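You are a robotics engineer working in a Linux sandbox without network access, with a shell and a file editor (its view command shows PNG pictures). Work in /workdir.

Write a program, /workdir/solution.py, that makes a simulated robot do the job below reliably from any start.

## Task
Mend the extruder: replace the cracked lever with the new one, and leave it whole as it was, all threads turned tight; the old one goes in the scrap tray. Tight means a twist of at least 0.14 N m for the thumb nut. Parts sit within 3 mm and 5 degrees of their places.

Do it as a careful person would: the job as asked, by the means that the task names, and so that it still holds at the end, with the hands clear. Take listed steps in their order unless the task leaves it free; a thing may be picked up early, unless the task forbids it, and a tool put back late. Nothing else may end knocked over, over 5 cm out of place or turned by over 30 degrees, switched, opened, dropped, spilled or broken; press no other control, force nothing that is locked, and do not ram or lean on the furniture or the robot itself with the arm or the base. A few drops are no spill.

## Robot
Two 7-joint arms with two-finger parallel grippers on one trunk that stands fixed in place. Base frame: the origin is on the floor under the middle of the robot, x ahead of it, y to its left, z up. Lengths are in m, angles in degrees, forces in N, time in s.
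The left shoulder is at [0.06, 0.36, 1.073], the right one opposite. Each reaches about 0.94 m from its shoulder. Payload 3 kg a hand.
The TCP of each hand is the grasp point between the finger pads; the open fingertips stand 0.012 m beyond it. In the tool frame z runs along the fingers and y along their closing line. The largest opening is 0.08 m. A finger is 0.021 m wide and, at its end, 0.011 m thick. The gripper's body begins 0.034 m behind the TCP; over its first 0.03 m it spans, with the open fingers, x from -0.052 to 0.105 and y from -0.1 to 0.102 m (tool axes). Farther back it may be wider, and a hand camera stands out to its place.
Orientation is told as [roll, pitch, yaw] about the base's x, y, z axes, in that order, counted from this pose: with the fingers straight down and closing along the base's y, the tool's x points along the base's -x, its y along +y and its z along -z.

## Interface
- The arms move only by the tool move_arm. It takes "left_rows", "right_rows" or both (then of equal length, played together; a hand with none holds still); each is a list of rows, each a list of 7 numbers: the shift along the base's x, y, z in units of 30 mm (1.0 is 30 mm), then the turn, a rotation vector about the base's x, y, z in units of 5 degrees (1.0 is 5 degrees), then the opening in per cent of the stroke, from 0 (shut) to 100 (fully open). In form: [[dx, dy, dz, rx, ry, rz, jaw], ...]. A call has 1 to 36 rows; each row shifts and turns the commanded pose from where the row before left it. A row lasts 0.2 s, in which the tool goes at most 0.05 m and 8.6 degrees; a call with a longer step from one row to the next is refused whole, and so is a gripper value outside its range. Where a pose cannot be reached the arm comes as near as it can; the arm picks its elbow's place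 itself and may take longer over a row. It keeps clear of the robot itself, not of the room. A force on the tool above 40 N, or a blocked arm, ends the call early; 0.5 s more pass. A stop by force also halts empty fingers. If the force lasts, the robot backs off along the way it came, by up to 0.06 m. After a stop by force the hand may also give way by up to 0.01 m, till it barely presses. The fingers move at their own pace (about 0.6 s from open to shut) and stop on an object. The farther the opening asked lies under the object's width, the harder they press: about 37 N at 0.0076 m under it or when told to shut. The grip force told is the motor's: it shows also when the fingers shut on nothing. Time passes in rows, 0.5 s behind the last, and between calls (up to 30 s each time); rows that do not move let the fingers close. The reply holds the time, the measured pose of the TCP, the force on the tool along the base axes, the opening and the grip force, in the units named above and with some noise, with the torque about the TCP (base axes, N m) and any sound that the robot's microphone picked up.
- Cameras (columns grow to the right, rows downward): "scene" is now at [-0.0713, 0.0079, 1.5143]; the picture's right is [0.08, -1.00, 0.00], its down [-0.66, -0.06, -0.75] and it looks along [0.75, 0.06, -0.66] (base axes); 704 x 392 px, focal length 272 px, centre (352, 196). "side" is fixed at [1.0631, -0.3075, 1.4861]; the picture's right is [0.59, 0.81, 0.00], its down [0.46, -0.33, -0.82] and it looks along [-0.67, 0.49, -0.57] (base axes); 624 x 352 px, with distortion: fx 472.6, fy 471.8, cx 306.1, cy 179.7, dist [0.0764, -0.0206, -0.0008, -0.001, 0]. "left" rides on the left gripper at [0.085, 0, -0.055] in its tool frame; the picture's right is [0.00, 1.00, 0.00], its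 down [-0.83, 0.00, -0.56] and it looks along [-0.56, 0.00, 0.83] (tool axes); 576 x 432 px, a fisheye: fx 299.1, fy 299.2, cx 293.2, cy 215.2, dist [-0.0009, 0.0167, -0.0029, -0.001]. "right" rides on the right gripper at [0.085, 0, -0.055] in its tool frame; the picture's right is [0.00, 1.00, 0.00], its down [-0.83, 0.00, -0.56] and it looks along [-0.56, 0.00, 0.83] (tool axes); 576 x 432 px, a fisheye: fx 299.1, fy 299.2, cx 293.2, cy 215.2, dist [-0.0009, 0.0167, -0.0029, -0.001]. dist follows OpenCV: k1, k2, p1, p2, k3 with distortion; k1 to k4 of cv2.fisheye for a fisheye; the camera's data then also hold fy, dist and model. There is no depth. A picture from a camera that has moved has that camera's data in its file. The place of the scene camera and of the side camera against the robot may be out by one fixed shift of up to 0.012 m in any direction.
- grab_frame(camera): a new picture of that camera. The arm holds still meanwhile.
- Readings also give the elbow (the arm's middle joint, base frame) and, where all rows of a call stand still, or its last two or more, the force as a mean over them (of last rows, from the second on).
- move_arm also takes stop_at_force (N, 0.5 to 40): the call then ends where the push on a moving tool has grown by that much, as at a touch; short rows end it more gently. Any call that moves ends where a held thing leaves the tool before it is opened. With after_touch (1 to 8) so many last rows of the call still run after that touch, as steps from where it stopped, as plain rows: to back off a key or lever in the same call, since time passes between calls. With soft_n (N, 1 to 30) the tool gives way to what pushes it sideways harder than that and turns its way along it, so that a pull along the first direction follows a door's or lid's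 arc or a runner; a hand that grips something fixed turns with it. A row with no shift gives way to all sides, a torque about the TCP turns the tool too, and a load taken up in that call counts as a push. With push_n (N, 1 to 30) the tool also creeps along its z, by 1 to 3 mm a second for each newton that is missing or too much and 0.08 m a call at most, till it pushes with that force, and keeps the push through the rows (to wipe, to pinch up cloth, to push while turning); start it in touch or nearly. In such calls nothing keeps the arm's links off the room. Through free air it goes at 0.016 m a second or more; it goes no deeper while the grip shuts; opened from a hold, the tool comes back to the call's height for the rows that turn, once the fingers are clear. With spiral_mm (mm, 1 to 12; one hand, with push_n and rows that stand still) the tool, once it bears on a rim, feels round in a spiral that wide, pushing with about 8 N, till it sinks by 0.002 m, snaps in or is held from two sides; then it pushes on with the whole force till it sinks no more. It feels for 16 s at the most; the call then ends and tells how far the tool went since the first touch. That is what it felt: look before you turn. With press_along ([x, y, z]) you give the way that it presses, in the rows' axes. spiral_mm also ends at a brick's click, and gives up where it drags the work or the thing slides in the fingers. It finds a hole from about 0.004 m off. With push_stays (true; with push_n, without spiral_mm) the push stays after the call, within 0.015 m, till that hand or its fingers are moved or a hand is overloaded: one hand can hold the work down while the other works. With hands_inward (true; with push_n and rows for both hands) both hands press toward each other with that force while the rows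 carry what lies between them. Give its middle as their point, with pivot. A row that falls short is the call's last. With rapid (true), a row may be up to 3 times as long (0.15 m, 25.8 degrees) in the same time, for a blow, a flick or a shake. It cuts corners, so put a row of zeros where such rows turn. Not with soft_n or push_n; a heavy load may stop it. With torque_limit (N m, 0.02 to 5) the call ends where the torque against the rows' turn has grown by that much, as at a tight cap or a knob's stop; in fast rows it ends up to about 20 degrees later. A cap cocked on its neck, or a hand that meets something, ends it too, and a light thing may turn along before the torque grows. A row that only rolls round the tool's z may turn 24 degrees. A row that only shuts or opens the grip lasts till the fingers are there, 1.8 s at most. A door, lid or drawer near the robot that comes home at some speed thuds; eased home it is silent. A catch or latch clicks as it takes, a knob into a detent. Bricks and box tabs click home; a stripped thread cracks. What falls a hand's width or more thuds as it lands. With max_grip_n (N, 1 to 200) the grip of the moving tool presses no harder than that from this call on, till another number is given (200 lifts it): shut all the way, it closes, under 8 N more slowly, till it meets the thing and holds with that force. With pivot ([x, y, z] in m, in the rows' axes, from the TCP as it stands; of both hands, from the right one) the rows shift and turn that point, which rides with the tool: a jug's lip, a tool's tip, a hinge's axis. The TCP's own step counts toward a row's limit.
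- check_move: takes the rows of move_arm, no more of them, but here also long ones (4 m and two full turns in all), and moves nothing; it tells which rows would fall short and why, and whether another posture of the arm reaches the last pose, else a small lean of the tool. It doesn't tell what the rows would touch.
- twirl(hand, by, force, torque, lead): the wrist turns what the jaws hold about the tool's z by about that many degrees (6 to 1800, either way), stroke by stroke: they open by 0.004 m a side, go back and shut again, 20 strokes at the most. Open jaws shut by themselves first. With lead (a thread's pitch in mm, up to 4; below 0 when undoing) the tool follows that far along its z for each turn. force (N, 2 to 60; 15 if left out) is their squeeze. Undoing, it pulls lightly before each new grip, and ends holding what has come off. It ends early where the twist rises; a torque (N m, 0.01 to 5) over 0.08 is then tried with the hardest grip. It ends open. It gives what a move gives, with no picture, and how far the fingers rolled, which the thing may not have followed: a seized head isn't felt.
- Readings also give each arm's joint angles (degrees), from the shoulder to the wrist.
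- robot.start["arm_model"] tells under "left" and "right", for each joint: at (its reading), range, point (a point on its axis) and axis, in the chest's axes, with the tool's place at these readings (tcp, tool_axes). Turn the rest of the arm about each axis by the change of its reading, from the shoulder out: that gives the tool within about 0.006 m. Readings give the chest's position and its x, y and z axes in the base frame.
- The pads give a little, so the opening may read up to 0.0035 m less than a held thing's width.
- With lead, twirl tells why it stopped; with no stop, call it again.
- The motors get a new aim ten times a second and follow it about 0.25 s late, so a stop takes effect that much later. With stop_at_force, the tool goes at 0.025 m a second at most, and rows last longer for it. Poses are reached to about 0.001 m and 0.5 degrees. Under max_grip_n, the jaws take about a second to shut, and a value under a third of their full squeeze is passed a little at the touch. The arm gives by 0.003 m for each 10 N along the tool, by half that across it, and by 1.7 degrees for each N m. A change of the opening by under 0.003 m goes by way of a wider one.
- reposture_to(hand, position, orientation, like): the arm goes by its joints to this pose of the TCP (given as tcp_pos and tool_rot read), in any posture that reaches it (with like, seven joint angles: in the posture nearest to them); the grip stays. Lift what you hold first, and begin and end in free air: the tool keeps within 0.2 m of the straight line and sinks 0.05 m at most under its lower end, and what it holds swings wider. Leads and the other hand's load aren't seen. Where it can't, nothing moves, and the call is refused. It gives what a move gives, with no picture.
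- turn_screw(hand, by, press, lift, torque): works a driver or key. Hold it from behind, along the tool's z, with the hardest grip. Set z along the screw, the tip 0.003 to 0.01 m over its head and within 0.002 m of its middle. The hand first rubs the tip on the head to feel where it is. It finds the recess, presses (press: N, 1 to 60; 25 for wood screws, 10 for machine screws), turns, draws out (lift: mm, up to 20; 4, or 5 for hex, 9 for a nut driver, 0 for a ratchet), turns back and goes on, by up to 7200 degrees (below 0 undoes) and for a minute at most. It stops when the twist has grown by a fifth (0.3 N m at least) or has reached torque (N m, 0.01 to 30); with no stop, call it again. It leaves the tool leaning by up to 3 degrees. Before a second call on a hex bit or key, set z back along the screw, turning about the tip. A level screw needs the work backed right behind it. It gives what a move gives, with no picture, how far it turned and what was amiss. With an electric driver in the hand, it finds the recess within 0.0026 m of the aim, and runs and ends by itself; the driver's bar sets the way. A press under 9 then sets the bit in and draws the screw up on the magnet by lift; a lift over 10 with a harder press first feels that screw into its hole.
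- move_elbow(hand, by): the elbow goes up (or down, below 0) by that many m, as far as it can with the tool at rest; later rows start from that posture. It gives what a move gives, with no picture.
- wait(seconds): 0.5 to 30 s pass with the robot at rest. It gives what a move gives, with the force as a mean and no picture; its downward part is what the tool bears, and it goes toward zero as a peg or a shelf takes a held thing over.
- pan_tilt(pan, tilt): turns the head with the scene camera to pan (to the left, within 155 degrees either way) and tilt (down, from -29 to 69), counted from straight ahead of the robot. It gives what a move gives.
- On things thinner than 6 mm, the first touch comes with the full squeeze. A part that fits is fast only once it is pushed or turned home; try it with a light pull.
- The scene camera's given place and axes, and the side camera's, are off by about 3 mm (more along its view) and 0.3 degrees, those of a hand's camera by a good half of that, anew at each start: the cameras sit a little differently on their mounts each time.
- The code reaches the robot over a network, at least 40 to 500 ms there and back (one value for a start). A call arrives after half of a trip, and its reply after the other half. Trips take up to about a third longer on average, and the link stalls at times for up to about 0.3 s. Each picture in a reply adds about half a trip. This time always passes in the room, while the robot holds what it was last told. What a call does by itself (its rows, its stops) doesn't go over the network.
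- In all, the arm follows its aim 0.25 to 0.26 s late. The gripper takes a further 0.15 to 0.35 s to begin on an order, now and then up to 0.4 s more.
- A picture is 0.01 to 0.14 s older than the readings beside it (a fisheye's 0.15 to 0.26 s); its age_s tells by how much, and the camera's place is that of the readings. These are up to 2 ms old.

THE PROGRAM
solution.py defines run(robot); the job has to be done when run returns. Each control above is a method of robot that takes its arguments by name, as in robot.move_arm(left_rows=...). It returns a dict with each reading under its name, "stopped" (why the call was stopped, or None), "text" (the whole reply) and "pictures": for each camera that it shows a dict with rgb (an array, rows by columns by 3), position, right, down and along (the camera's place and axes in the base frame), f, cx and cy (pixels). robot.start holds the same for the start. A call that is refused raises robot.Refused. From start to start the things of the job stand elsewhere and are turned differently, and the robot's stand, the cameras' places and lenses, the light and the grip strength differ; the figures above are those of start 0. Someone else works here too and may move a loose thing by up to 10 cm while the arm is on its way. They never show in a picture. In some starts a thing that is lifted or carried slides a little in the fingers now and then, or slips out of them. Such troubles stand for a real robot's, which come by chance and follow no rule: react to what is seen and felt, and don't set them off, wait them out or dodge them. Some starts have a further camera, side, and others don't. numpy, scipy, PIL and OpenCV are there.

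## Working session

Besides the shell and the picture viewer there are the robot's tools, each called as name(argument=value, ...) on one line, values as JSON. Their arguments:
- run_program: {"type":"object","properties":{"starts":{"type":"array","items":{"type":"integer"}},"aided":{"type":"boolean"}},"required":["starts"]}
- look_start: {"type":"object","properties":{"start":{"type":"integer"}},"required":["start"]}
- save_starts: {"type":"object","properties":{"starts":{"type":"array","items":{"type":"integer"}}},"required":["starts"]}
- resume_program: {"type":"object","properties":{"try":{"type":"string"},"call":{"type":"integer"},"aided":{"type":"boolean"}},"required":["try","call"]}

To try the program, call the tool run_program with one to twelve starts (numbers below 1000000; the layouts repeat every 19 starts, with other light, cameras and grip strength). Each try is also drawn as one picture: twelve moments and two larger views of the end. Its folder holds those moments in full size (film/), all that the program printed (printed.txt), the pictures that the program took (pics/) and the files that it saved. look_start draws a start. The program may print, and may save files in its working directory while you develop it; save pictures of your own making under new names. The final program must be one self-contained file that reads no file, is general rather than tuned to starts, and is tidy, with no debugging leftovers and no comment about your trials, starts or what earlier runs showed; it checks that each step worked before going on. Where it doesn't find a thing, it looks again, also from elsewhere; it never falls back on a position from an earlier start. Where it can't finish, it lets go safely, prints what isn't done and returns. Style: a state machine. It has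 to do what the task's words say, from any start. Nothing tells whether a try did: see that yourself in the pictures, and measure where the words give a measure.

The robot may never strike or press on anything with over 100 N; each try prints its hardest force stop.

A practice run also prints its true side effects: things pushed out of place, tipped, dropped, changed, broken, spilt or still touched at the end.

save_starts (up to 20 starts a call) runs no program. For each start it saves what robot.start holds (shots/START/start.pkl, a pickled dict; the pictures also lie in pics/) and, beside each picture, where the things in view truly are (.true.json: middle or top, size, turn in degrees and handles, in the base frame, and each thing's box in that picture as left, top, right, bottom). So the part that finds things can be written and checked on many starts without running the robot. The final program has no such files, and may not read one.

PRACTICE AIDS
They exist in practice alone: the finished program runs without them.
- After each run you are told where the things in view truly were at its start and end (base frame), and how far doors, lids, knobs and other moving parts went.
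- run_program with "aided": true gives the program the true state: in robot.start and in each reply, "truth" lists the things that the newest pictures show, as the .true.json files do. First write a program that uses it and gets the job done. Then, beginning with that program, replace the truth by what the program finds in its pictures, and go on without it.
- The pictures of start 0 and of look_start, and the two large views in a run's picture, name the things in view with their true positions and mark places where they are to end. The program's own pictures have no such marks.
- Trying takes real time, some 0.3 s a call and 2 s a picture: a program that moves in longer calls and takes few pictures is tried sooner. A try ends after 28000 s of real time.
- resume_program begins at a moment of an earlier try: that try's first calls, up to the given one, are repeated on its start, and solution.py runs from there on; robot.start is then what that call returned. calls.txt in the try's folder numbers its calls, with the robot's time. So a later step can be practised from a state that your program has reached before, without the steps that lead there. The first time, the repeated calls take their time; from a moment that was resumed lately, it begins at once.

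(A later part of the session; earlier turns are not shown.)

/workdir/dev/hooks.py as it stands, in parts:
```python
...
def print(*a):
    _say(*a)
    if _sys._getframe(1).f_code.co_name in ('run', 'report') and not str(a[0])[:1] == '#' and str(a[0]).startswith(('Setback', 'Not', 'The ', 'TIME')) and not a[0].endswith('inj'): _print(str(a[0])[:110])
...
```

run_program(starts=[107,108,109,110,111,112,113,114,115,116,117,118], aided=false)

```text
start 107: the program ran to its end; ended at 583 s after 324 calls; force stops 0; side effects: none; picture: runs/041_start107/film.png
truly, at the start (base frame, m): new lever middle [0.648, 0.071, 0.906], turned 55.0 degrees; extruder cover middle [0.56, -0.023, 0.975], turned -135.0 degrees; thumb nut middle [0.57, 0.01, 0.979], turned -135.0 degrees; thumb nut middle [0.528, -0.033, 0.979], turned -135.0 degrees; cracked lever middle [0.557, -0.045, 0.96], turned -135.0 degrees; scrap tray top [0.551, -0.198, 0.904], turned -139.0 degrees; scrap tray middle [0.551, -0.198, 0.911], turned -139.0 degrees; glass cleaner bottle trigger middle [0.772, -0.487, 1.08], turned to -0.0 degrees (shut 0.0, open 20.0); cleaning cloth middle [0.69, -0.297, 0.901]; glass cleaner bottle middle [0.785, -0.46, 1.012], turned 65.0 degrees; printed cube middle [0.725, -0.138, 0.91], turned 13.0 degrees
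truly, at the end (base frame, m): new lever middle [0.556, -0.044, 0.96], turned -136.0 degrees; extruder cover middle [0.56, -0.023, 0.975], turned -135.0 degrees; thumb nut middle [0.57, 0.01, 0.979], turned -121.0 degrees; thumb nut middle [0.528, -0.033, 0.979], turned 128.0 degrees; cracked lever middle [0.551, -0.194, 0.91], turned -139.0 degrees; scrap tray top [0.55, -0.197, 0.904], turned -139.0 degrees; glass cleaner bottle trigger middle [0.772, -0.487, 1.08], turned to -0.0 degrees (shut 0.0, open 20.0); scrap tray middle [0.55, -0.197, 0.911], turned -139.0 degrees
truly, parts that move: glass cleaner bottle trigger turns from 0 (shut) to 20 (open) degrees: -0 at the start, -0 to -0 on the way, -0 at the end
Look over the bench
Undo the thumb nuts
Lift off the cover
Put the cracked lever in the scrap tray
Fit the new lever
Refit the cover
Tighten the thumb nuts
Inspect the work
Withdraw
Done
The extruder is mended.

start 108: the program ran to its end; ended at 759 s after 361 calls; force stops 0; side effects: none; picture: runs/041_start108/film.png
truly, at the start (base frame, m): new lever middle [0.686, 0.146, 0.906], turned 34.0 degrees; extruder cover middle [0.701, 0.048, 0.975], turned -135.0 degrees; thumb nut middle [0.711, 0.081, 0.979], turned -135.0 degrees; thumb nut middle [0.669, 0.038, 0.979], turned -135.0 degrees; cracked lever middle [0.698, 0.026, 0.96], turned -135.0 degrees; scrap tray top [0.698, -0.108, 0.904], turned 107.0 degrees; scrap tray middle [0.698, -0.108, 0.911], turned 107.0 degrees; cleaning cloth middle [0.831, -0.226, 0.901]; printed cube middle [0.866, -0.067, 0.91], turned 13.0 degrees; glass cleaner bottle trigger middle [0.913, -0.417, 1.08], turned to -0.0 degrees (shut 0.0, open 20.0); printed cube middle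 [0.909, -0.109, 0.91], turned 50.0 degrees
truly, at the end (base frame, m): new lever middle [0.699, 0.026, 0.96], turned -134.0 degrees; extruder cover middle [0.702, 0.048, 0.975], turned -135.0 degrees; drive gear middle [0.699, 0.051, 0.96], turned -135.0 degrees; thumb nut middle [0.711, 0.081, 0.979], turned -58.0 degrees; thumb nut middle [0.669, 0.038, 0.979], turned -154.0 degrees; cracked lever middle [0.696, -0.108, 0.91], turned -73.0 degrees; scrap tray top [0.698, -0.108, 0.904], turned 107.0 degrees
truly, parts that move: glass cleaner bottle trigger turns from 0 (shut) to 20 (open) degrees: -0 at the start, -0 to -0 on the way, -0 at the end
Look over the bench
Undo the thumb nuts
Lift off the cover
Put the cracked lever in the scrap tray
Fit the new lever
Refit the cover
Tighten the thumb nuts
Inspect the work
Withdraw
Done
The extruder is mended.

start 109: the program ran to its end; ended at 631 s after 329 calls; force stops 0; side effects: none; picture: runs/041_start109/film.png
truly, at the start (base frame, m): new lever middle [0.67, 0.124, 0.906], turned 31.0 degrees; extruder cover middle [0.595, 0.013, 0.975], turned -135.0 degrees; thumb nut middle [0.605, 0.045, 0.979], turned -135.0 degrees; thumb nut middle [0.563, 0.003, 0.979], turned -135.0 degrees; cracked lever middle [0.592, -0.009, 0.96], turned -135.0 degrees; scrap tray top [0.614, -0.138, 0.904], turned -117.0 degrees; glass cleaner bottle trigger middle [0.807, -0.452, 1.08], turned to -0.0 degrees (shut 0.0, open 20.0); scrap tray middle [0.614, -0.138, 0.911], turned -117.0 degrees; cleaning cloth middle [0.725, -0.261, 0.901]; glass cleaner bottle middle [0.82, -0.424, 1.012], turned 65.0 degrees; printed cube middle [0.76, -0.102, 0.91], turned 13.0 degrees; printed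 cube middle [0.803, -0.145, 0.91], turned 50.0 degrees
truly, at the end (base frame, m): new lever middle [0.592, -0.009, 0.96], turned -135.0 degrees; extruder cover middle [0.596, 0.013, 0.975], turned -135.0 degrees; drive gear middle [0.593, 0.016, 0.96], turned -135.0 degrees; thumb nut middle [0.605, 0.045, 0.979], turned -66.0 degrees; thumb nut middle [0.563, 0.003, 0.979], turned 117.0 degrees; cracked lever middle [0.614, -0.136, 0.91], turned -117.0 degrees; scrap tray top [0.614, -0.138, 0.904], turned -117.0 degrees
truly, parts that move: glass cleaner bottle trigger turns from 0 (shut) to 20 (open) degrees: -0 at the start, -0 to -0 on the way, -0 at the end; clip lever turns from 0 (shut) to 35 (open) degrees: -0 at the start, -0 to -0 on the way, -0 at the end
Look over the bench
Undo the thumb nuts
Lift off the cover
Put the cracked lever in the scrap tray
Fit the new lever
Refit the cover
Tighten the thumb nuts
Inspect the work
Withdraw
Done
The extruder is mended.

start 110: the program ran to its end; ended at 656 s after 333 calls; force stops 0; side effects: none; picture: runs/041_start110/film.png
truly, at the start (base frame, m): new lever middle [0.506, 0.037, 0.906], turned -80.0 degrees; extruder cover middle [0.631, 0.119, 0.975], turned -135.0 degrees; drive gear middle [0.628, 0.122, 0.96], turned -135.0 degrees; thumb nut middle [0.641, 0.151, 0.979], turned -135.0 degrees; thumb nut middle [0.598, 0.109, 0.979], turned -135.0 degrees; cracked lever middle [0.627, 0.097, 0.96], turned -135.0 degrees; scrap tray top [0.652, -0.017, 0.904], turned -2.0 degrees; scrap tray middle [0.652, -0.017, 0.911], turned -2.0 degrees
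truly, at the end (base frame, m): new lever middle [0.628, 0.097, 0.96], turned -135.0 degrees; extruder cover middle [0.631, 0.119, 0.975], turned -135.0 degrees; drive gear middle [0.628, 0.122, 0.96], turned -135.0 degrees; thumb nut middle [0.641, 0.151, 0.979], turned -51.0 degrees; thumb nut middle [0.598, 0.109, 0.979], turned -55.0 degrees; cracked lever middle [0.651, -0.02, 0.91], turned -2.0 degrees; scrap tray top [0.652, -0.017, 0.904], turned -2.0 degrees; measuring jug middle [0.636, -0.651, 1.032], turned 15.0 degrees
Look over the bench
Undo the thumb nuts
Lift off the cover
Put the cracked lever in the scrap tray
Fit the new lever
Refit the cover
Tighten the thumb nuts
Inspect the work
Withdraw
Done
The extruder is mended.

start 111: the program ran to its end; ended at 609 s after 330 calls; force stops 0; side effects: none; picture: runs/041_start111/film.png
truly, at the start (base frame, m): new lever middle [0.567, -0.073, 0.906], turned 95.0 degrees; extruder cover middle [0.701, 0.048, 0.975], turned -135.0 degrees; drive gear middle [0.699, 0.051, 0.96], turned -135.0 degrees; thumb nut middle [0.711, 0.081, 0.979], turned -135.0 degrees; thumb nut middle [0.669, 0.038, 0.979], turned -135.0 degrees; cracked lever middle [0.698, 0.026, 0.96], turned -135.0 degrees; scrap tray top [0.677, -0.123, 0.904], turned -128.0 degrees; scrap tray middle [0.677, -0.123, 0.911], turned -128.0 degrees
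truly, at the end (base frame, m): new lever middle [0.698, 0.026, 0.96], turned -135.0 degrees; extruder cover middle [0.702, 0.048, 0.975], turned -135.0 degrees; drive gear middle [0.699, 0.051, 0.96], turned -135.0 degrees; thumb nut middle [0.711, 0.081, 0.979], turned -79.0 degrees; thumb nut middle [0.669, 0.038, 0.979], turned -73.0 degrees; cracked lever middle [0.679, -0.121, 0.91], turned -128.0 degrees; scrap tray top [0.678, -0.124, 0.904], turned -128.0 degrees
Look over the bench
Undo the thumb nuts
Lift off the cover
Put the cracked lever in the scrap tray
Fit the new lever
Refit the cover
Tighten the thumb nuts
Inspect the work
Withdraw
Done
The extruder is mended.

start 112: the program ran to its end; ended at 615 s after 352 calls; force stops 0; side effects: none; picture: runs/041_start112/film.png
truly, at the start (base frame, m): new lever middle [0.529, -0.021, 0.906], turned 89.0 degrees; extruder cover middle [0.631, -0.023, 0.975], turned -135.0 degrees; thumb nut middle [0.641, 0.01, 0.979], turned -135.0 degrees; thumb nut middle [0.598, -0.032, 0.979], turned -135.0 degrees; cracked lever middle [0.627, -0.045, 0.96], turned -135.0 degrees; scrap tray top [0.599, -0.166, 0.904], turned -124.0 degrees; scrap tray middle [0.599, -0.166, 0.911], turned -124.0 degrees; cleaning cloth middle [0.76, -0.297, 0.901]; glass cleaner bottle trigger middle [0.843, -0.487, 1.08], turned to -0.0 degrees (shut 0.0, open 20.0); printed cube middle [0.796, -0.138, 0.91], turned 13.0 degrees; printed cube middle [0.838, -0.18, 0.91], turned 50.0 degrees; glass cleaner bottle middle [0.856, -0.459, 1.012], turned 65.0 degrees
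truly, at the end (base frame, m): new lever middle [0.628, -0.045, 0.96], turned -135.0 degrees; extruder cover middle [0.631, -0.023, 0.975], turned -134.0 degrees; thumb nut middle [0.641, 0.01, 0.979], turned -39.0 degrees; thumb nut middle [0.598, -0.032, 0.979], turned -64.0 degrees; cracked lever middle [0.598, -0.164, 0.91], turned -124.0 degrees; scrap tray top [0.599, -0.166, 0.904], turned -124.0 degrees
truly, parts that move: glass cleaner bottle trigger turns from 0 (shut) to 20 (open) degrees: -0 at the start, -0 to -0 on the way, -0 at the end
Look over the bench
Undo the thumb nuts
Lift off the cover
Put the cracked lever in the scrap tray
Fit the new lever
Refit the cover
Tighten the thumb nuts
Inspect the work
Withdraw
Done
The extruder is mended.

start 113: the program ran to its end; ended at 568 s after 323 calls; force stops 0; side effects: none; picture: runs/041_start113/film.png
truly, at the start (base frame, m): new lever middle [0.446, 0.005, 0.906], turned -18.0 degrees; extruder cover middle [0.56, 0.048, 0.975], turned -135.0 degrees; drive gear middle [0.557, 0.051, 0.96], turned -135.0 degrees; thumb nut middle [0.57, 0.081, 0.979], turned -135.0 degrees; thumb nut middle [0.528, 0.038, 0.979], turned -135.0 degrees; cracked lever middle [0.557, 0.026, 0.96], turned -135.0 degrees; scrap tray top [0.575, -0.087, 0.904], turned -131.0 degrees; scrap tray middle [0.575, -0.087, 0.911], turned -131.0 degrees; glass cleaner bottle trigger middle [0.772, -0.417, 1.08], turned to -0.0 degrees (shut 0.0, open 20.0); cleaning cloth middle [0.69, -0.226, 0.901]; printed cube middle [0.725, -0.067, 0.91], turned 13.0 degrees; glass cleaner bottle middle [0.785, -0.389, 1.012], turned 65.0 degrees; printed cube middle [0.767, -0.11, 0.91], turned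 50.0 degrees; printed knob middle [0.831, -0.159, 0.913], turned 87.0 degrees; sanding block middle [0.792, -0.042, 0.915], turned -55.0 degrees
truly, at the end (base frame, m): new lever middle [0.556, 0.026, 0.96], turned -136.0 degrees; extruder cover middle [0.56, 0.048, 0.975], turned -135.0 degrees; drive gear middle [0.557, 0.051, 0.96], turned -135.0 degrees; thumb nut middle [0.57, 0.081, 0.979], turned -28.0 degrees; thumb nut middle [0.528, 0.038, 0.979], turned 105.0 degrees; cracked lever middle [0.576, -0.085, 0.91], turned -131.0 degrees; scrap tray top [0.575, -0.087, 0.904], turned -131.0 degrees; glass cleaner bottle trigger middle [0.772, -0.417, 1.08], turned to -0.0 degrees (shut 0.0, open 20.0); measuring jug middle [0.566, -0.721, 1.032], turned 15.0 degrees
truly, parts that move: glass cleaner bottle trigger turns from 0 (shut) to 20 (open) degrees: -0 at the start, -0 to -0 on the way, -0 at the end
Look over the bench
Undo the thumb nuts
Lift off the cover
Put the cracked lever in the scrap tray
Fit the new lever
Refit the cover
Tighten the thumb nuts
Inspect the work
Withdraw
Done
The extruder is mended.

start 114: the program ran to its end; ended at 568 s after 334 calls; force stops 0; side effects: none; picture: runs/041_start114/film.png
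truly, at the start (base frame, m): new lever middle [0.526, -0.016, 0.906], turned -168.0 degrees; extruder cover middle [0.666, 0.083, 0.975], turned -135.0 degrees; thumb nut middle [0.676, 0.116, 0.979], turned -135.0 degrees; thumb nut middle [0.634, 0.074, 0.979], turned -135.0 degrees; cracked lever middle [0.663, 0.061, 0.96], turned -135.0 degrees; scrap tray top [0.617, -0.061, 0.904], turned -132.0 degrees; scrap tray middle [0.617, -0.061, 0.911], turned -132.0 degrees; cleaning cloth middle [0.796, -0.191, 0.901]; printed cube middle [0.831, -0.032, 0.91], turned 13.0 degrees
truly, at the end (base frame, m): new lever middle [0.663, 0.062, 0.96], turned -135.0 degrees; extruder cover middle [0.667, 0.083, 0.975], turned -135.0 degrees; drive gear middle [0.663, 0.086, 0.96], turned -135.0 degrees; thumb nut middle [0.676, 0.116, 0.979], turned -56.0 degrees; thumb nut middle [0.634, 0.074, 0.979], turned -23.0 degrees; cracked lever middle [0.617, -0.057, 0.91], turned -132.0 degrees; scrap tray top [0.617, -0.061, 0.904], turned -132.0 degrees
truly, parts that move: glass cleaner bottle trigger turns from 0 (shut) to 20 (open) degrees: -0 at the start, -0 to -0 on the way, -0 at the end
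Look over the bench
Undo the thumb nuts
Lift off the cover
Put the cracked lever in the scrap tray
Fit the new lever
Refit the cover
Tighten the thumb nuts
Inspect the work
Withdraw
Done
The extruder is mended.

start 115: the program ran to its end; ended at 624 s after 360 calls; force stops 0; side effects: none; picture: runs/041_start115/film.png
truly, at the start (base frame, m): new lever middle [0.549, -0.001, 0.906], turned -92.0 degrees; extruder cover middle [0.631, 0.048, 0.975], turned -135.0 degrees; drive gear middle [0.628, 0.051, 0.96], turned -135.0 degrees; thumb nut middle [0.641, 0.081, 0.979], turned -135.0 degrees; thumb nut middle [0.598, 0.038, 0.979], turned -135.0 degrees; cracked lever middle [0.627, 0.026, 0.96], turned -135.0 degrees; scrap tray top [0.669, -0.102, 0.904], turned -128.0 degrees; scrap tray middle [0.669, -0.102, 0.911], turned -128.0 degrees; cleaning cloth middle [0.76, -0.226, 0.901]; glass cleaner bottle trigger middle [0.843, -0.417, 1.08], turned to -0.0 degrees (shut 0.0, open 20.0); printed cube middle [0.796, -0.067, 0.91], turned 13.0 degrees; printed cube middle [0.838, -0.109, 0.91], turned 50.0 degrees; glass cleaner bottle middle [0.856, -0.389, 1.012], turned 65.0 degrees
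truly, at the end (base frame, m): new lever middle [0.627, 0.026, 0.96], turned -135.0 degrees; extruder cover middle [0.631, 0.049, 0.975], turned -136.0 degrees; drive gear middle [0.628, 0.051, 0.96], turned -135.0 degrees; thumb nut middle [0.641, 0.081, 0.979], turned -67.0 degrees; thumb nut middle [0.598, 0.038, 0.979], turned -70.0 degrees; cracked lever middle [0.67, -0.1, 0.91], turned -128.0 degrees; scrap tray top [0.669, -0.103, 0.904], turned -128.0 degrees
truly, parts that move: glass cleaner bottle trigger turns from 0 (shut) to 20 (open) degrees: -0 at the start, -0 to -0 on the way, -0 at the end
Look over the bench
Undo the thumb nuts
Lift off the cover
Put the cracked lever in the scrap tray
Fit the new lever
Setback (fit the new lever): the new lever is not where it was
Recover
Fit the new lever
Refit the cover
Tighten the thumb nuts
Inspect the work
Withdraw
Done
The extruder is mended.

start 116: the program ran to its end; ended at 714 s after 335 calls; force stops 0; side effects: none; picture: runs/041_start116/film.png
truly, at the start (base frame, m): new lever middle [0.719, 0.044, 0.906], turned -66.0 degrees; extruder cover middle [0.631, -0.093, 0.975], turned -135.0 degrees; thumb nut middle [0.641, -0.061, 0.979], turned -135.0 degrees; thumb nut middle [0.598, -0.103, 0.979], turned -135.0 degrees; cracked lever middle [0.627, -0.115, 0.96], turned -135.0 degrees; scrap tray top [0.623, -0.218, 0.904], turned -169.0 degrees; scrap tray middle [0.623, -0.218, 0.911], turned -169.0 degrees; glass cleaner bottle trigger middle [0.843, -0.558, 1.08], turned to -0.0 degrees (shut 0.0, open 20.0); cleaning cloth middle [0.76, -0.367, 0.901]
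truly, at the end (base frame, m): new lever middle [0.628, -0.115, 0.96], turned -135.0 degrees; extruder cover middle [0.631, -0.093, 0.975], turned -135.0 degrees; thumb nut middle [0.641, -0.061, 0.979], turned -65.0 degrees; thumb nut middle [0.598, -0.103, 0.979], turned -119.0 degrees; cracked lever middle [0.622, -0.208, 0.91], turned -158.0 degrees; scrap tray top [0.623, -0.217, 0.904], turned -170.0 degrees
truly, parts that move: glass cleaner bottle trigger turns from 0 (shut) to 20 (open) degrees: -0 at the start, -0 to -0 on the way, -0 at the end
Look over the bench
Undo the thumb nuts
Lift off the cover
Put the cracked lever in the scrap tray
Fit the new lever
Refit the cover
Tighten the thumb nuts
Inspect the work
Withdraw
Done
The extruder is mended.

start 117: the program ran to its end; ended at 599 s after 338 calls; force stops 0; side effects: none; picture: runs/041_start117/film.png
truly, at the start (base frame, m): new lever middle [0.469, -0.039, 0.906], turned -137.0 degrees; extruder cover middle [0.595, 0.013, 0.975], turned -135.0 degrees; thumb nut middle [0.605, 0.045, 0.979], turned -135.0 degrees; thumb nut middle [0.563, 0.003, 0.979], turned -135.0 degrees; cracked lever middle [0.592, -0.009, 0.96], turned -135.0 degrees; scrap tray top [0.55, -0.119, 0.904], turned 80.0 degrees; scrap tray middle [0.55, -0.119, 0.911], turned 80.0 degrees; glass cleaner bottle trigger middle [0.807, -0.452, 1.08], turned to -0.0 degrees (shut 0.0, open 20.0); cleaning cloth middle [0.725, -0.261, 0.901]; glass cleaner bottle middle [0.82, -0.424, 1.012], turned 65.0 degrees; printed cube middle [0.76, -0.102, 0.91], turned 13.0 degrees
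truly, at the end (base frame, m): new lever middle [0.592, -0.01, 0.96], turned -134.0 degrees; extruder cover middle [0.596, 0.013, 0.975], turned -135.0 degrees; drive gear middle [0.593, 0.016, 0.96], turned -135.0 degrees; thumb nut middle [0.605, 0.045, 0.979], turned -69.0 degrees; thumb nut middle [0.563, 0.003, 0.979], turned 100.0 degrees; cracked lever middle [0.548, -0.116, 0.91], turned -100.0 degrees; scrap tray top [0.55, -0.119, 0.904], turned 80.0 degrees
truly, parts that move: glass cleaner bottle trigger turns from 0 (shut) to 20 (open) degrees: -0 at the start, -0 to -0 on the way, -0 at the end
Look over the bench
Undo the thumb nuts
Lift off the cover
Put the cracked lever in the scrap tray
Fit the new lever
Refit the cover
Tighten the thumb nuts
Inspect the work
Withdraw
Done
The extruder is mended.

start 118: the program ran to its end; ended at 574 s after 337 calls; force stops 0; side effects: none; picture: runs/041_start118/film.png
truly, at the start (base frame, m): new lever middle [0.536, -0.065, 0.906], turned 109.0 degrees; extruder cover middle [0.631, -0.023, 0.975], turned -135.0 degrees; thumb nut middle [0.641, 0.01, 0.979], turned -135.0 degrees; thumb nut middle [0.598, -0.032, 0.979], turned -135.0 degrees; cracked lever middle [0.627, -0.045, 0.96], turned -135.0 degrees; scrap tray top [0.66, -0.169, 0.904], turned -136.0 degrees; glass cleaner bottle trigger middle [0.843, -0.487, 1.08], turned to -0.0 degrees (shut 0.0, open 20.0); cleaning cloth middle [0.76, -0.297, 0.901]; glass cleaner bottle middle [0.856, -0.459, 1.012], turned 65.0 degrees; scrap tray middle [0.66, -0.169, 0.911], turned -136.0 degrees; printed cube middle [0.796, -0.138, 0.91], turned 13.0 degrees; printed cube middle [0.838, -0.18, 0.91], turned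 50.0 degrees; printed block middle [0.919, -0.353, 0.917], turned -135.0 degrees; wing nut middle [0.979, -0.542, 1.117], turned -128.0 degrees; printed knob middle [0.902, -0.23, 0.913], turned 87.0 degrees
truly, at the end (base frame, m): new lever middle [0.627, -0.044, 0.96], turned -135.0 degrees; extruder cover middle [0.631, -0.023, 0.975], turned -136.0 degrees; thumb nut middle [0.641, 0.01, 0.979], turned -60.0 degrees; thumb nut middle [0.598, -0.032, 0.979], turned -102.0 degrees; cracked lever middle [0.661, -0.168, 0.91], turned -136.0 degrees; scrap tray top [0.661, -0.17, 0.904], turned -136.0 degrees
truly, parts that move: glass cleaner bottle trigger turns from 0 (shut) to 20 (open) degrees: -0 at the start, -0 to -0 on the way, -0 at the end
Look over the bench
Undo the thumb nuts
Lift off the cover
Put the cracked lever in the scrap tray
Fit the new lever
Refit the cover
Tighten the thumb nuts
Inspect the work
Withdraw
Done
The extruder is mended.
```

```bash
cd /workdir && ls runs/041_start115 runs/041_start115/film && tail -n 45 runs/041_start115/calls.txt | cut -c1-220; cat dev/twists.py
```

```text
runs/041_start115:
calls.txt
film
film.png
pics
printed.txt
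solution.py

runs/041_start115/film:
00_0s.png
01_23s.png
02_62s.png
03_92s.png
04_116s.png
05_155s.png
06_195s.png
07_250s.png
08_311s.png
09_417s.png
10_518s.png
11_624s.png
316 556.3 s move_arm
317 557.1 s move_arm
318 558.5 s move_arm
319 561.3 s move_arm
320 562.8 s move_arm
321 565.6 s move_arm
322 566.8 s move_arm
323 569.6 s move_arm
324 570.8 s move_arm
325 573.6 s move_arm
326 574.4 s move_arm
327 575.9 s move_arm
328 579.7 s move_arm
329 581.7 s move_arm
330 584.5 s move_arm
331 585.3 s move_arm
332 586.5 s move_arm
333 589.3 s move_arm
334 590.5 s move_arm
335 593.3 s move_arm
336 594.2 s move_arm
337 595.4 s move_arm
338 597.6 s move_arm
339 598.8 s move_arm
340 600.0 s move_arm
341 600.8 s move_arm
342 601.6 s move_arm
343 602.4 s move_arm
344 603.2 s move_arm
345 604.2 s move_arm
346 605.6 s move_arm
347 606.9 s move_arm
348 608.3 s move_arm
349 609.4 s wait
350 609.5 s grab_frame
351 610.5 s move_arm
352 611.6 s wait
353 611.7 s grab_frame
354 613.3 s move_arm
355 614.5 s wait
356 614.6 s grab_frame
357 619.4 s move_arm
358 620.5 s wait
359 620.5 s grab_frame
360 624.3 s move_arm
import glob,re,sys
for f in sorted(glob.glob(f'/workdir/runs/{sys.argv[1]}*/trace.txt')):
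    out=[];cur=[]
    for l in open(f):
        if 'roll<twist_home' in l: cur.append(float(re.search(r' T(-?[\d.]+)',l).group(1)))
        elif cur and l.startswith('#'): out.append(cur); cur=[]
    print(f.split('/')[-2],out)
```

View /workdir/runs/041_start115/film.png

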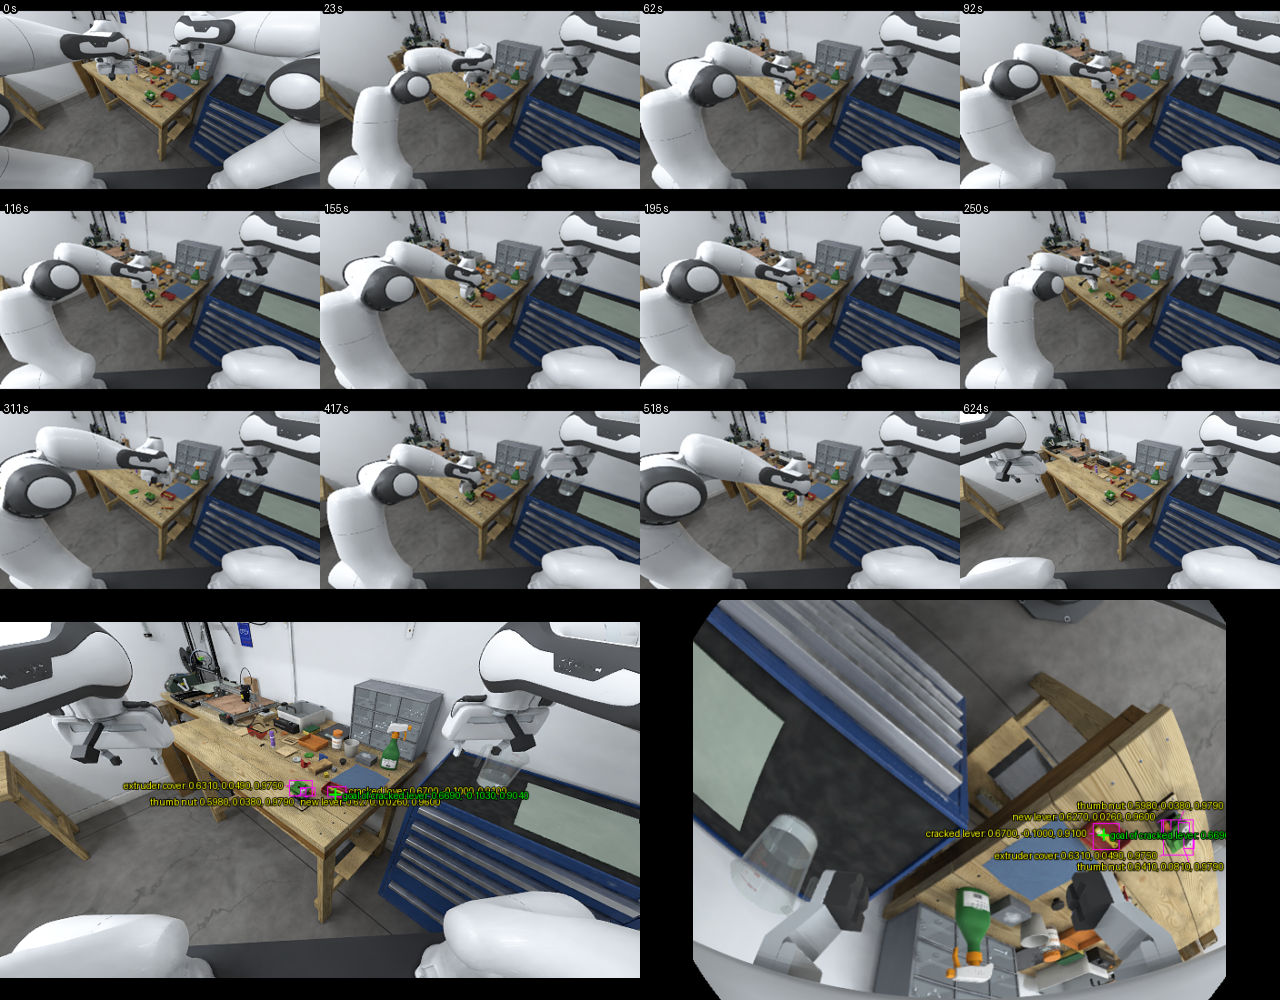

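```bash
cd /workdir && ls runs/041_start115/pics | grep png | tr '\n' ' '; python3 - <<'EOF'
import glob, cv2, numpy as np
tiles=[]
for s in range(107,119):
    fs=sorted(f for f in glob.glob(f'runs/041_start{s}/pics/*.png') if 'left' in f or 'right' in f)
    row=[]
    for f in (fs[-4],fs[-1]):
        im=cv2.imread(f)[40:340,130:450].copy()
        cv2.putText(im,str(s),(5,22),0,0.7,(255,255,255),2)
        row.append(im)
    tiles.append(np.hstack(row))
sheet=np.vstack([np.hstack(tiles[i:i+3]) for i in range(0,12,3)])
cv2.imwrite('v/final041.png',sheet); print(sheet.shape)
EOF
```

```text
000_left.png 000_right.png 000_scene.png 000_side.png 005_left.png 010_left.png 013_left.png 019_left.png 022_left.png 026_left.png 030_left.png 033_left.png 090_left.png 097_left.png 153_left.png 159_left.png 165_left.png 172_left.png 178_left.png 184_left.png 193_left.png 199_left.png 205_left.png 209_left.png 212_left.png 216_left.png 220_left.png 226_left.png 231_left.png 238_left.png 248_left.png 252_left.png 257_left.png 266_left.png 272_left.png 277_left.png 282_left.png 292_left.png 342_left.png 348_left.png 394_left.png 397_left.png 401_left.png 404_left.png (1200, 1920, 3)
```

View /workdir/v/final041.png

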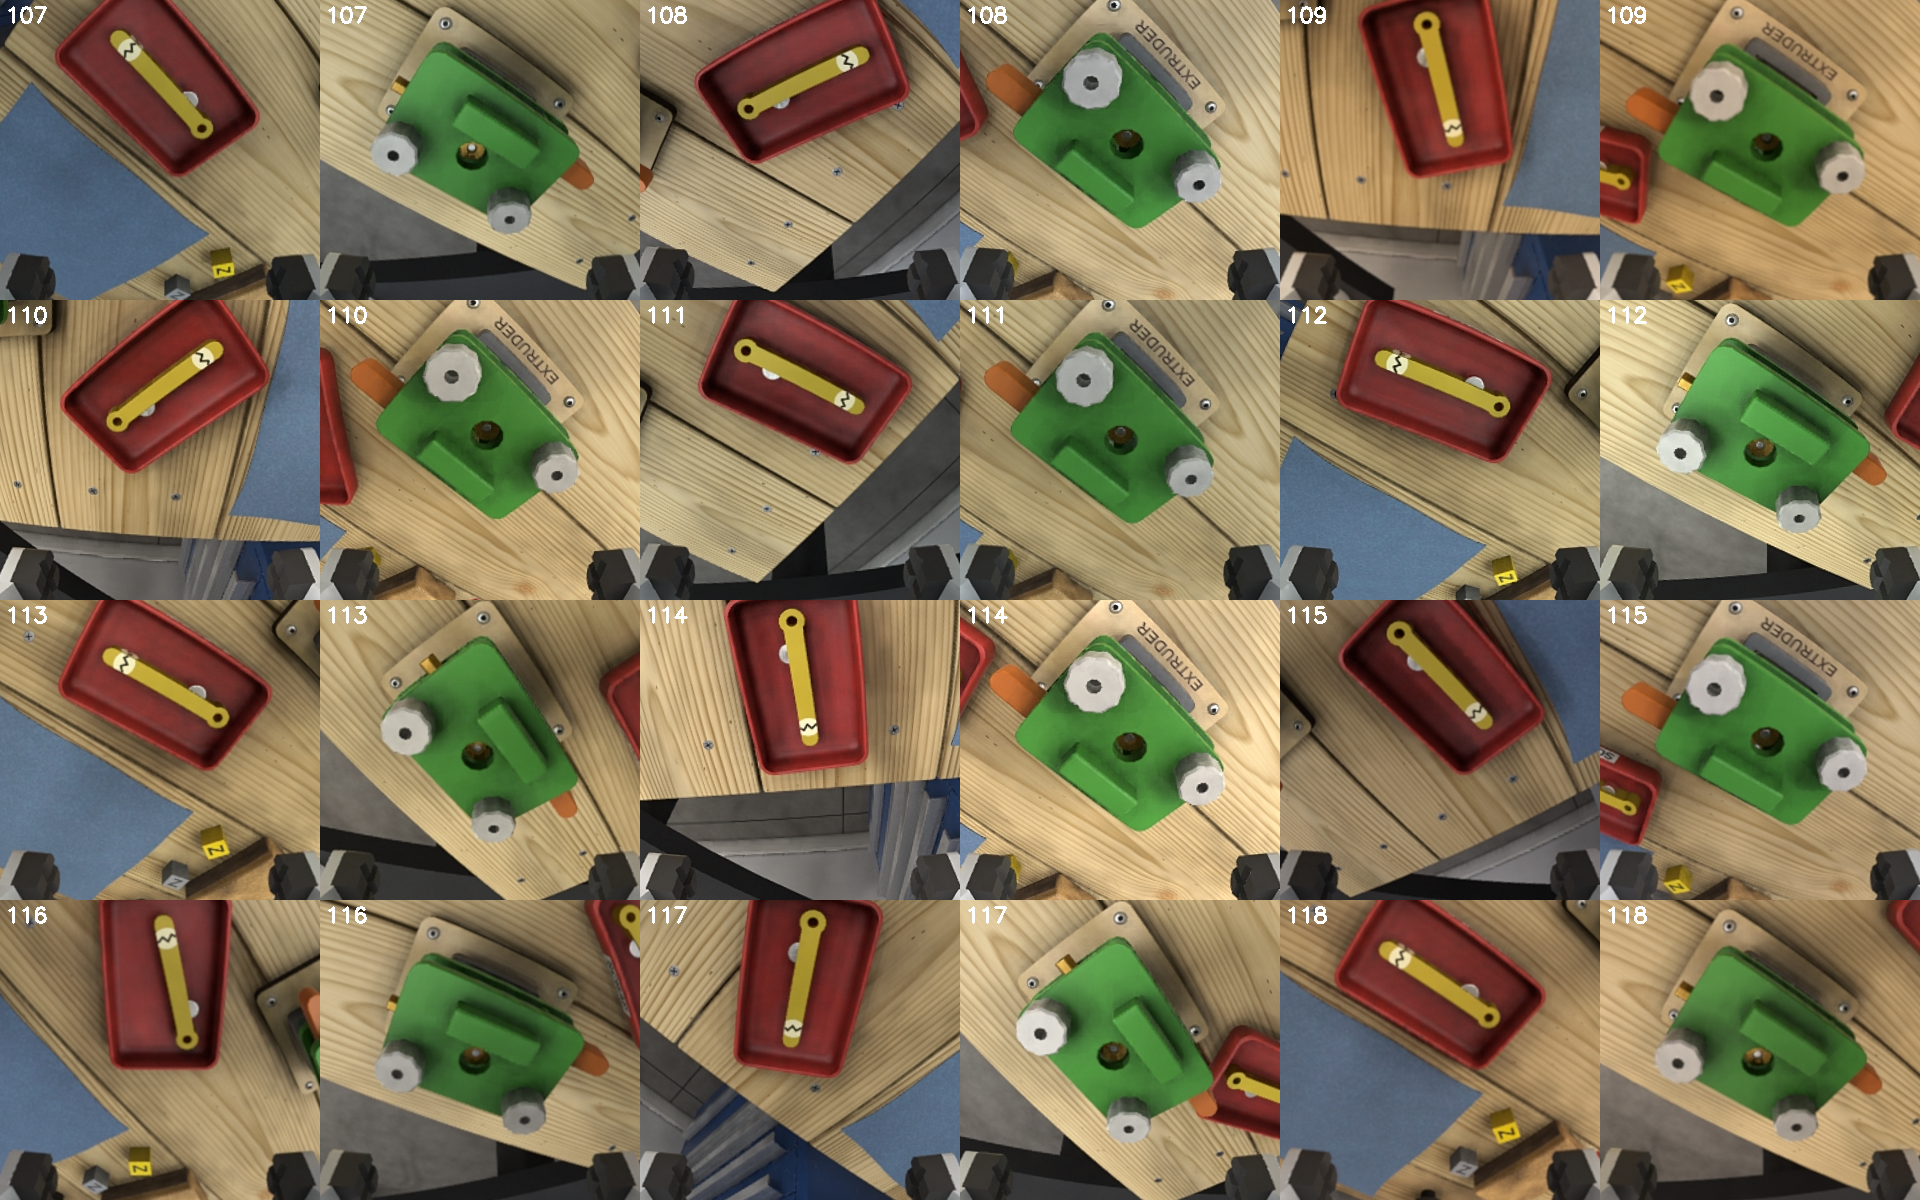

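```bash
cd /workdir && python3 - <<'EOF'
import cv2, numpy as np
ims=[]
for n in ('030','199','205','209','220','226'):
    im=cv2.imread(f'runs/041_start115/pics/{n}_left.png'); cv2.putText(im,n,(5,22),0,0.7,(255,255,255),2); ims.append(im)
cv2.imwrite('v/s115.png',np.vstack([np.hstack(ims[:3]),np.hstack(ims[3:])]))
EOF
for s in 107 108 109 110 111 112 113 114 115 116 117 118; do echo -n "$s: "; ls runs/041_start$s/pics/*.png | wc -l; cmp runs/041_start$s/solution.py solution.py; done
```

```text
107: 38
108: 43
109: 39
110: 38
111: 38
112: 46
113: 38
114: 39
115: 44
116: 39
117: 38
118: 39
```

View /workdir/v/s115.png

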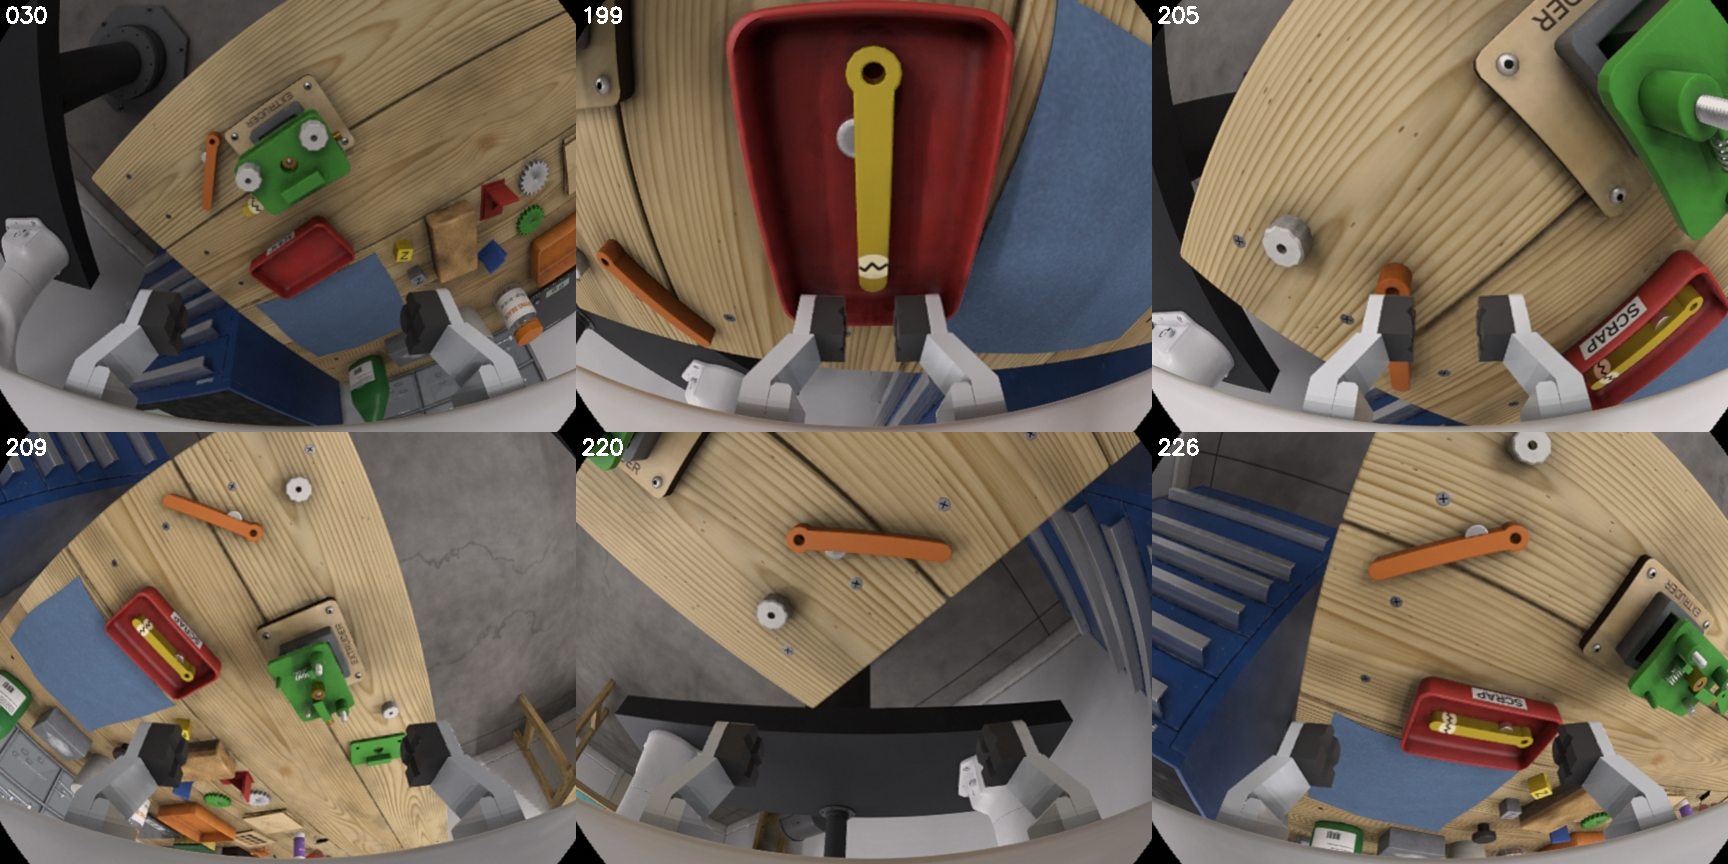

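```bash
cd /workdir && python3 - <<'EOF'
import cv2, numpy as np, glob, os
for s in (108,112):
    fs=sorted(f for f in glob.glob(f'runs/041_start{s}/pics/*.png') if ('left' in f or 'right' in f) and '000_' not in f)[7:]
    ims=[]
    for f in fs:
        im=cv2.resize(cv2.imread(f),(288,216),interpolation=cv2.INTER_AREA); cv2.putText(im,os.path.basename(f)[:5],(5,18),0,0.6,(255,255,255),2); ims.append(im)
    while len(ims)%7: ims.append(np.zeros_like(ims[0]))
    cv2.imwrite(f'v/s{s}.png',np.vstack([np.hstack(ims[i:i+7]) for i in range(0,len(ims),7)]))
EOF
```

```text
(no output)
```

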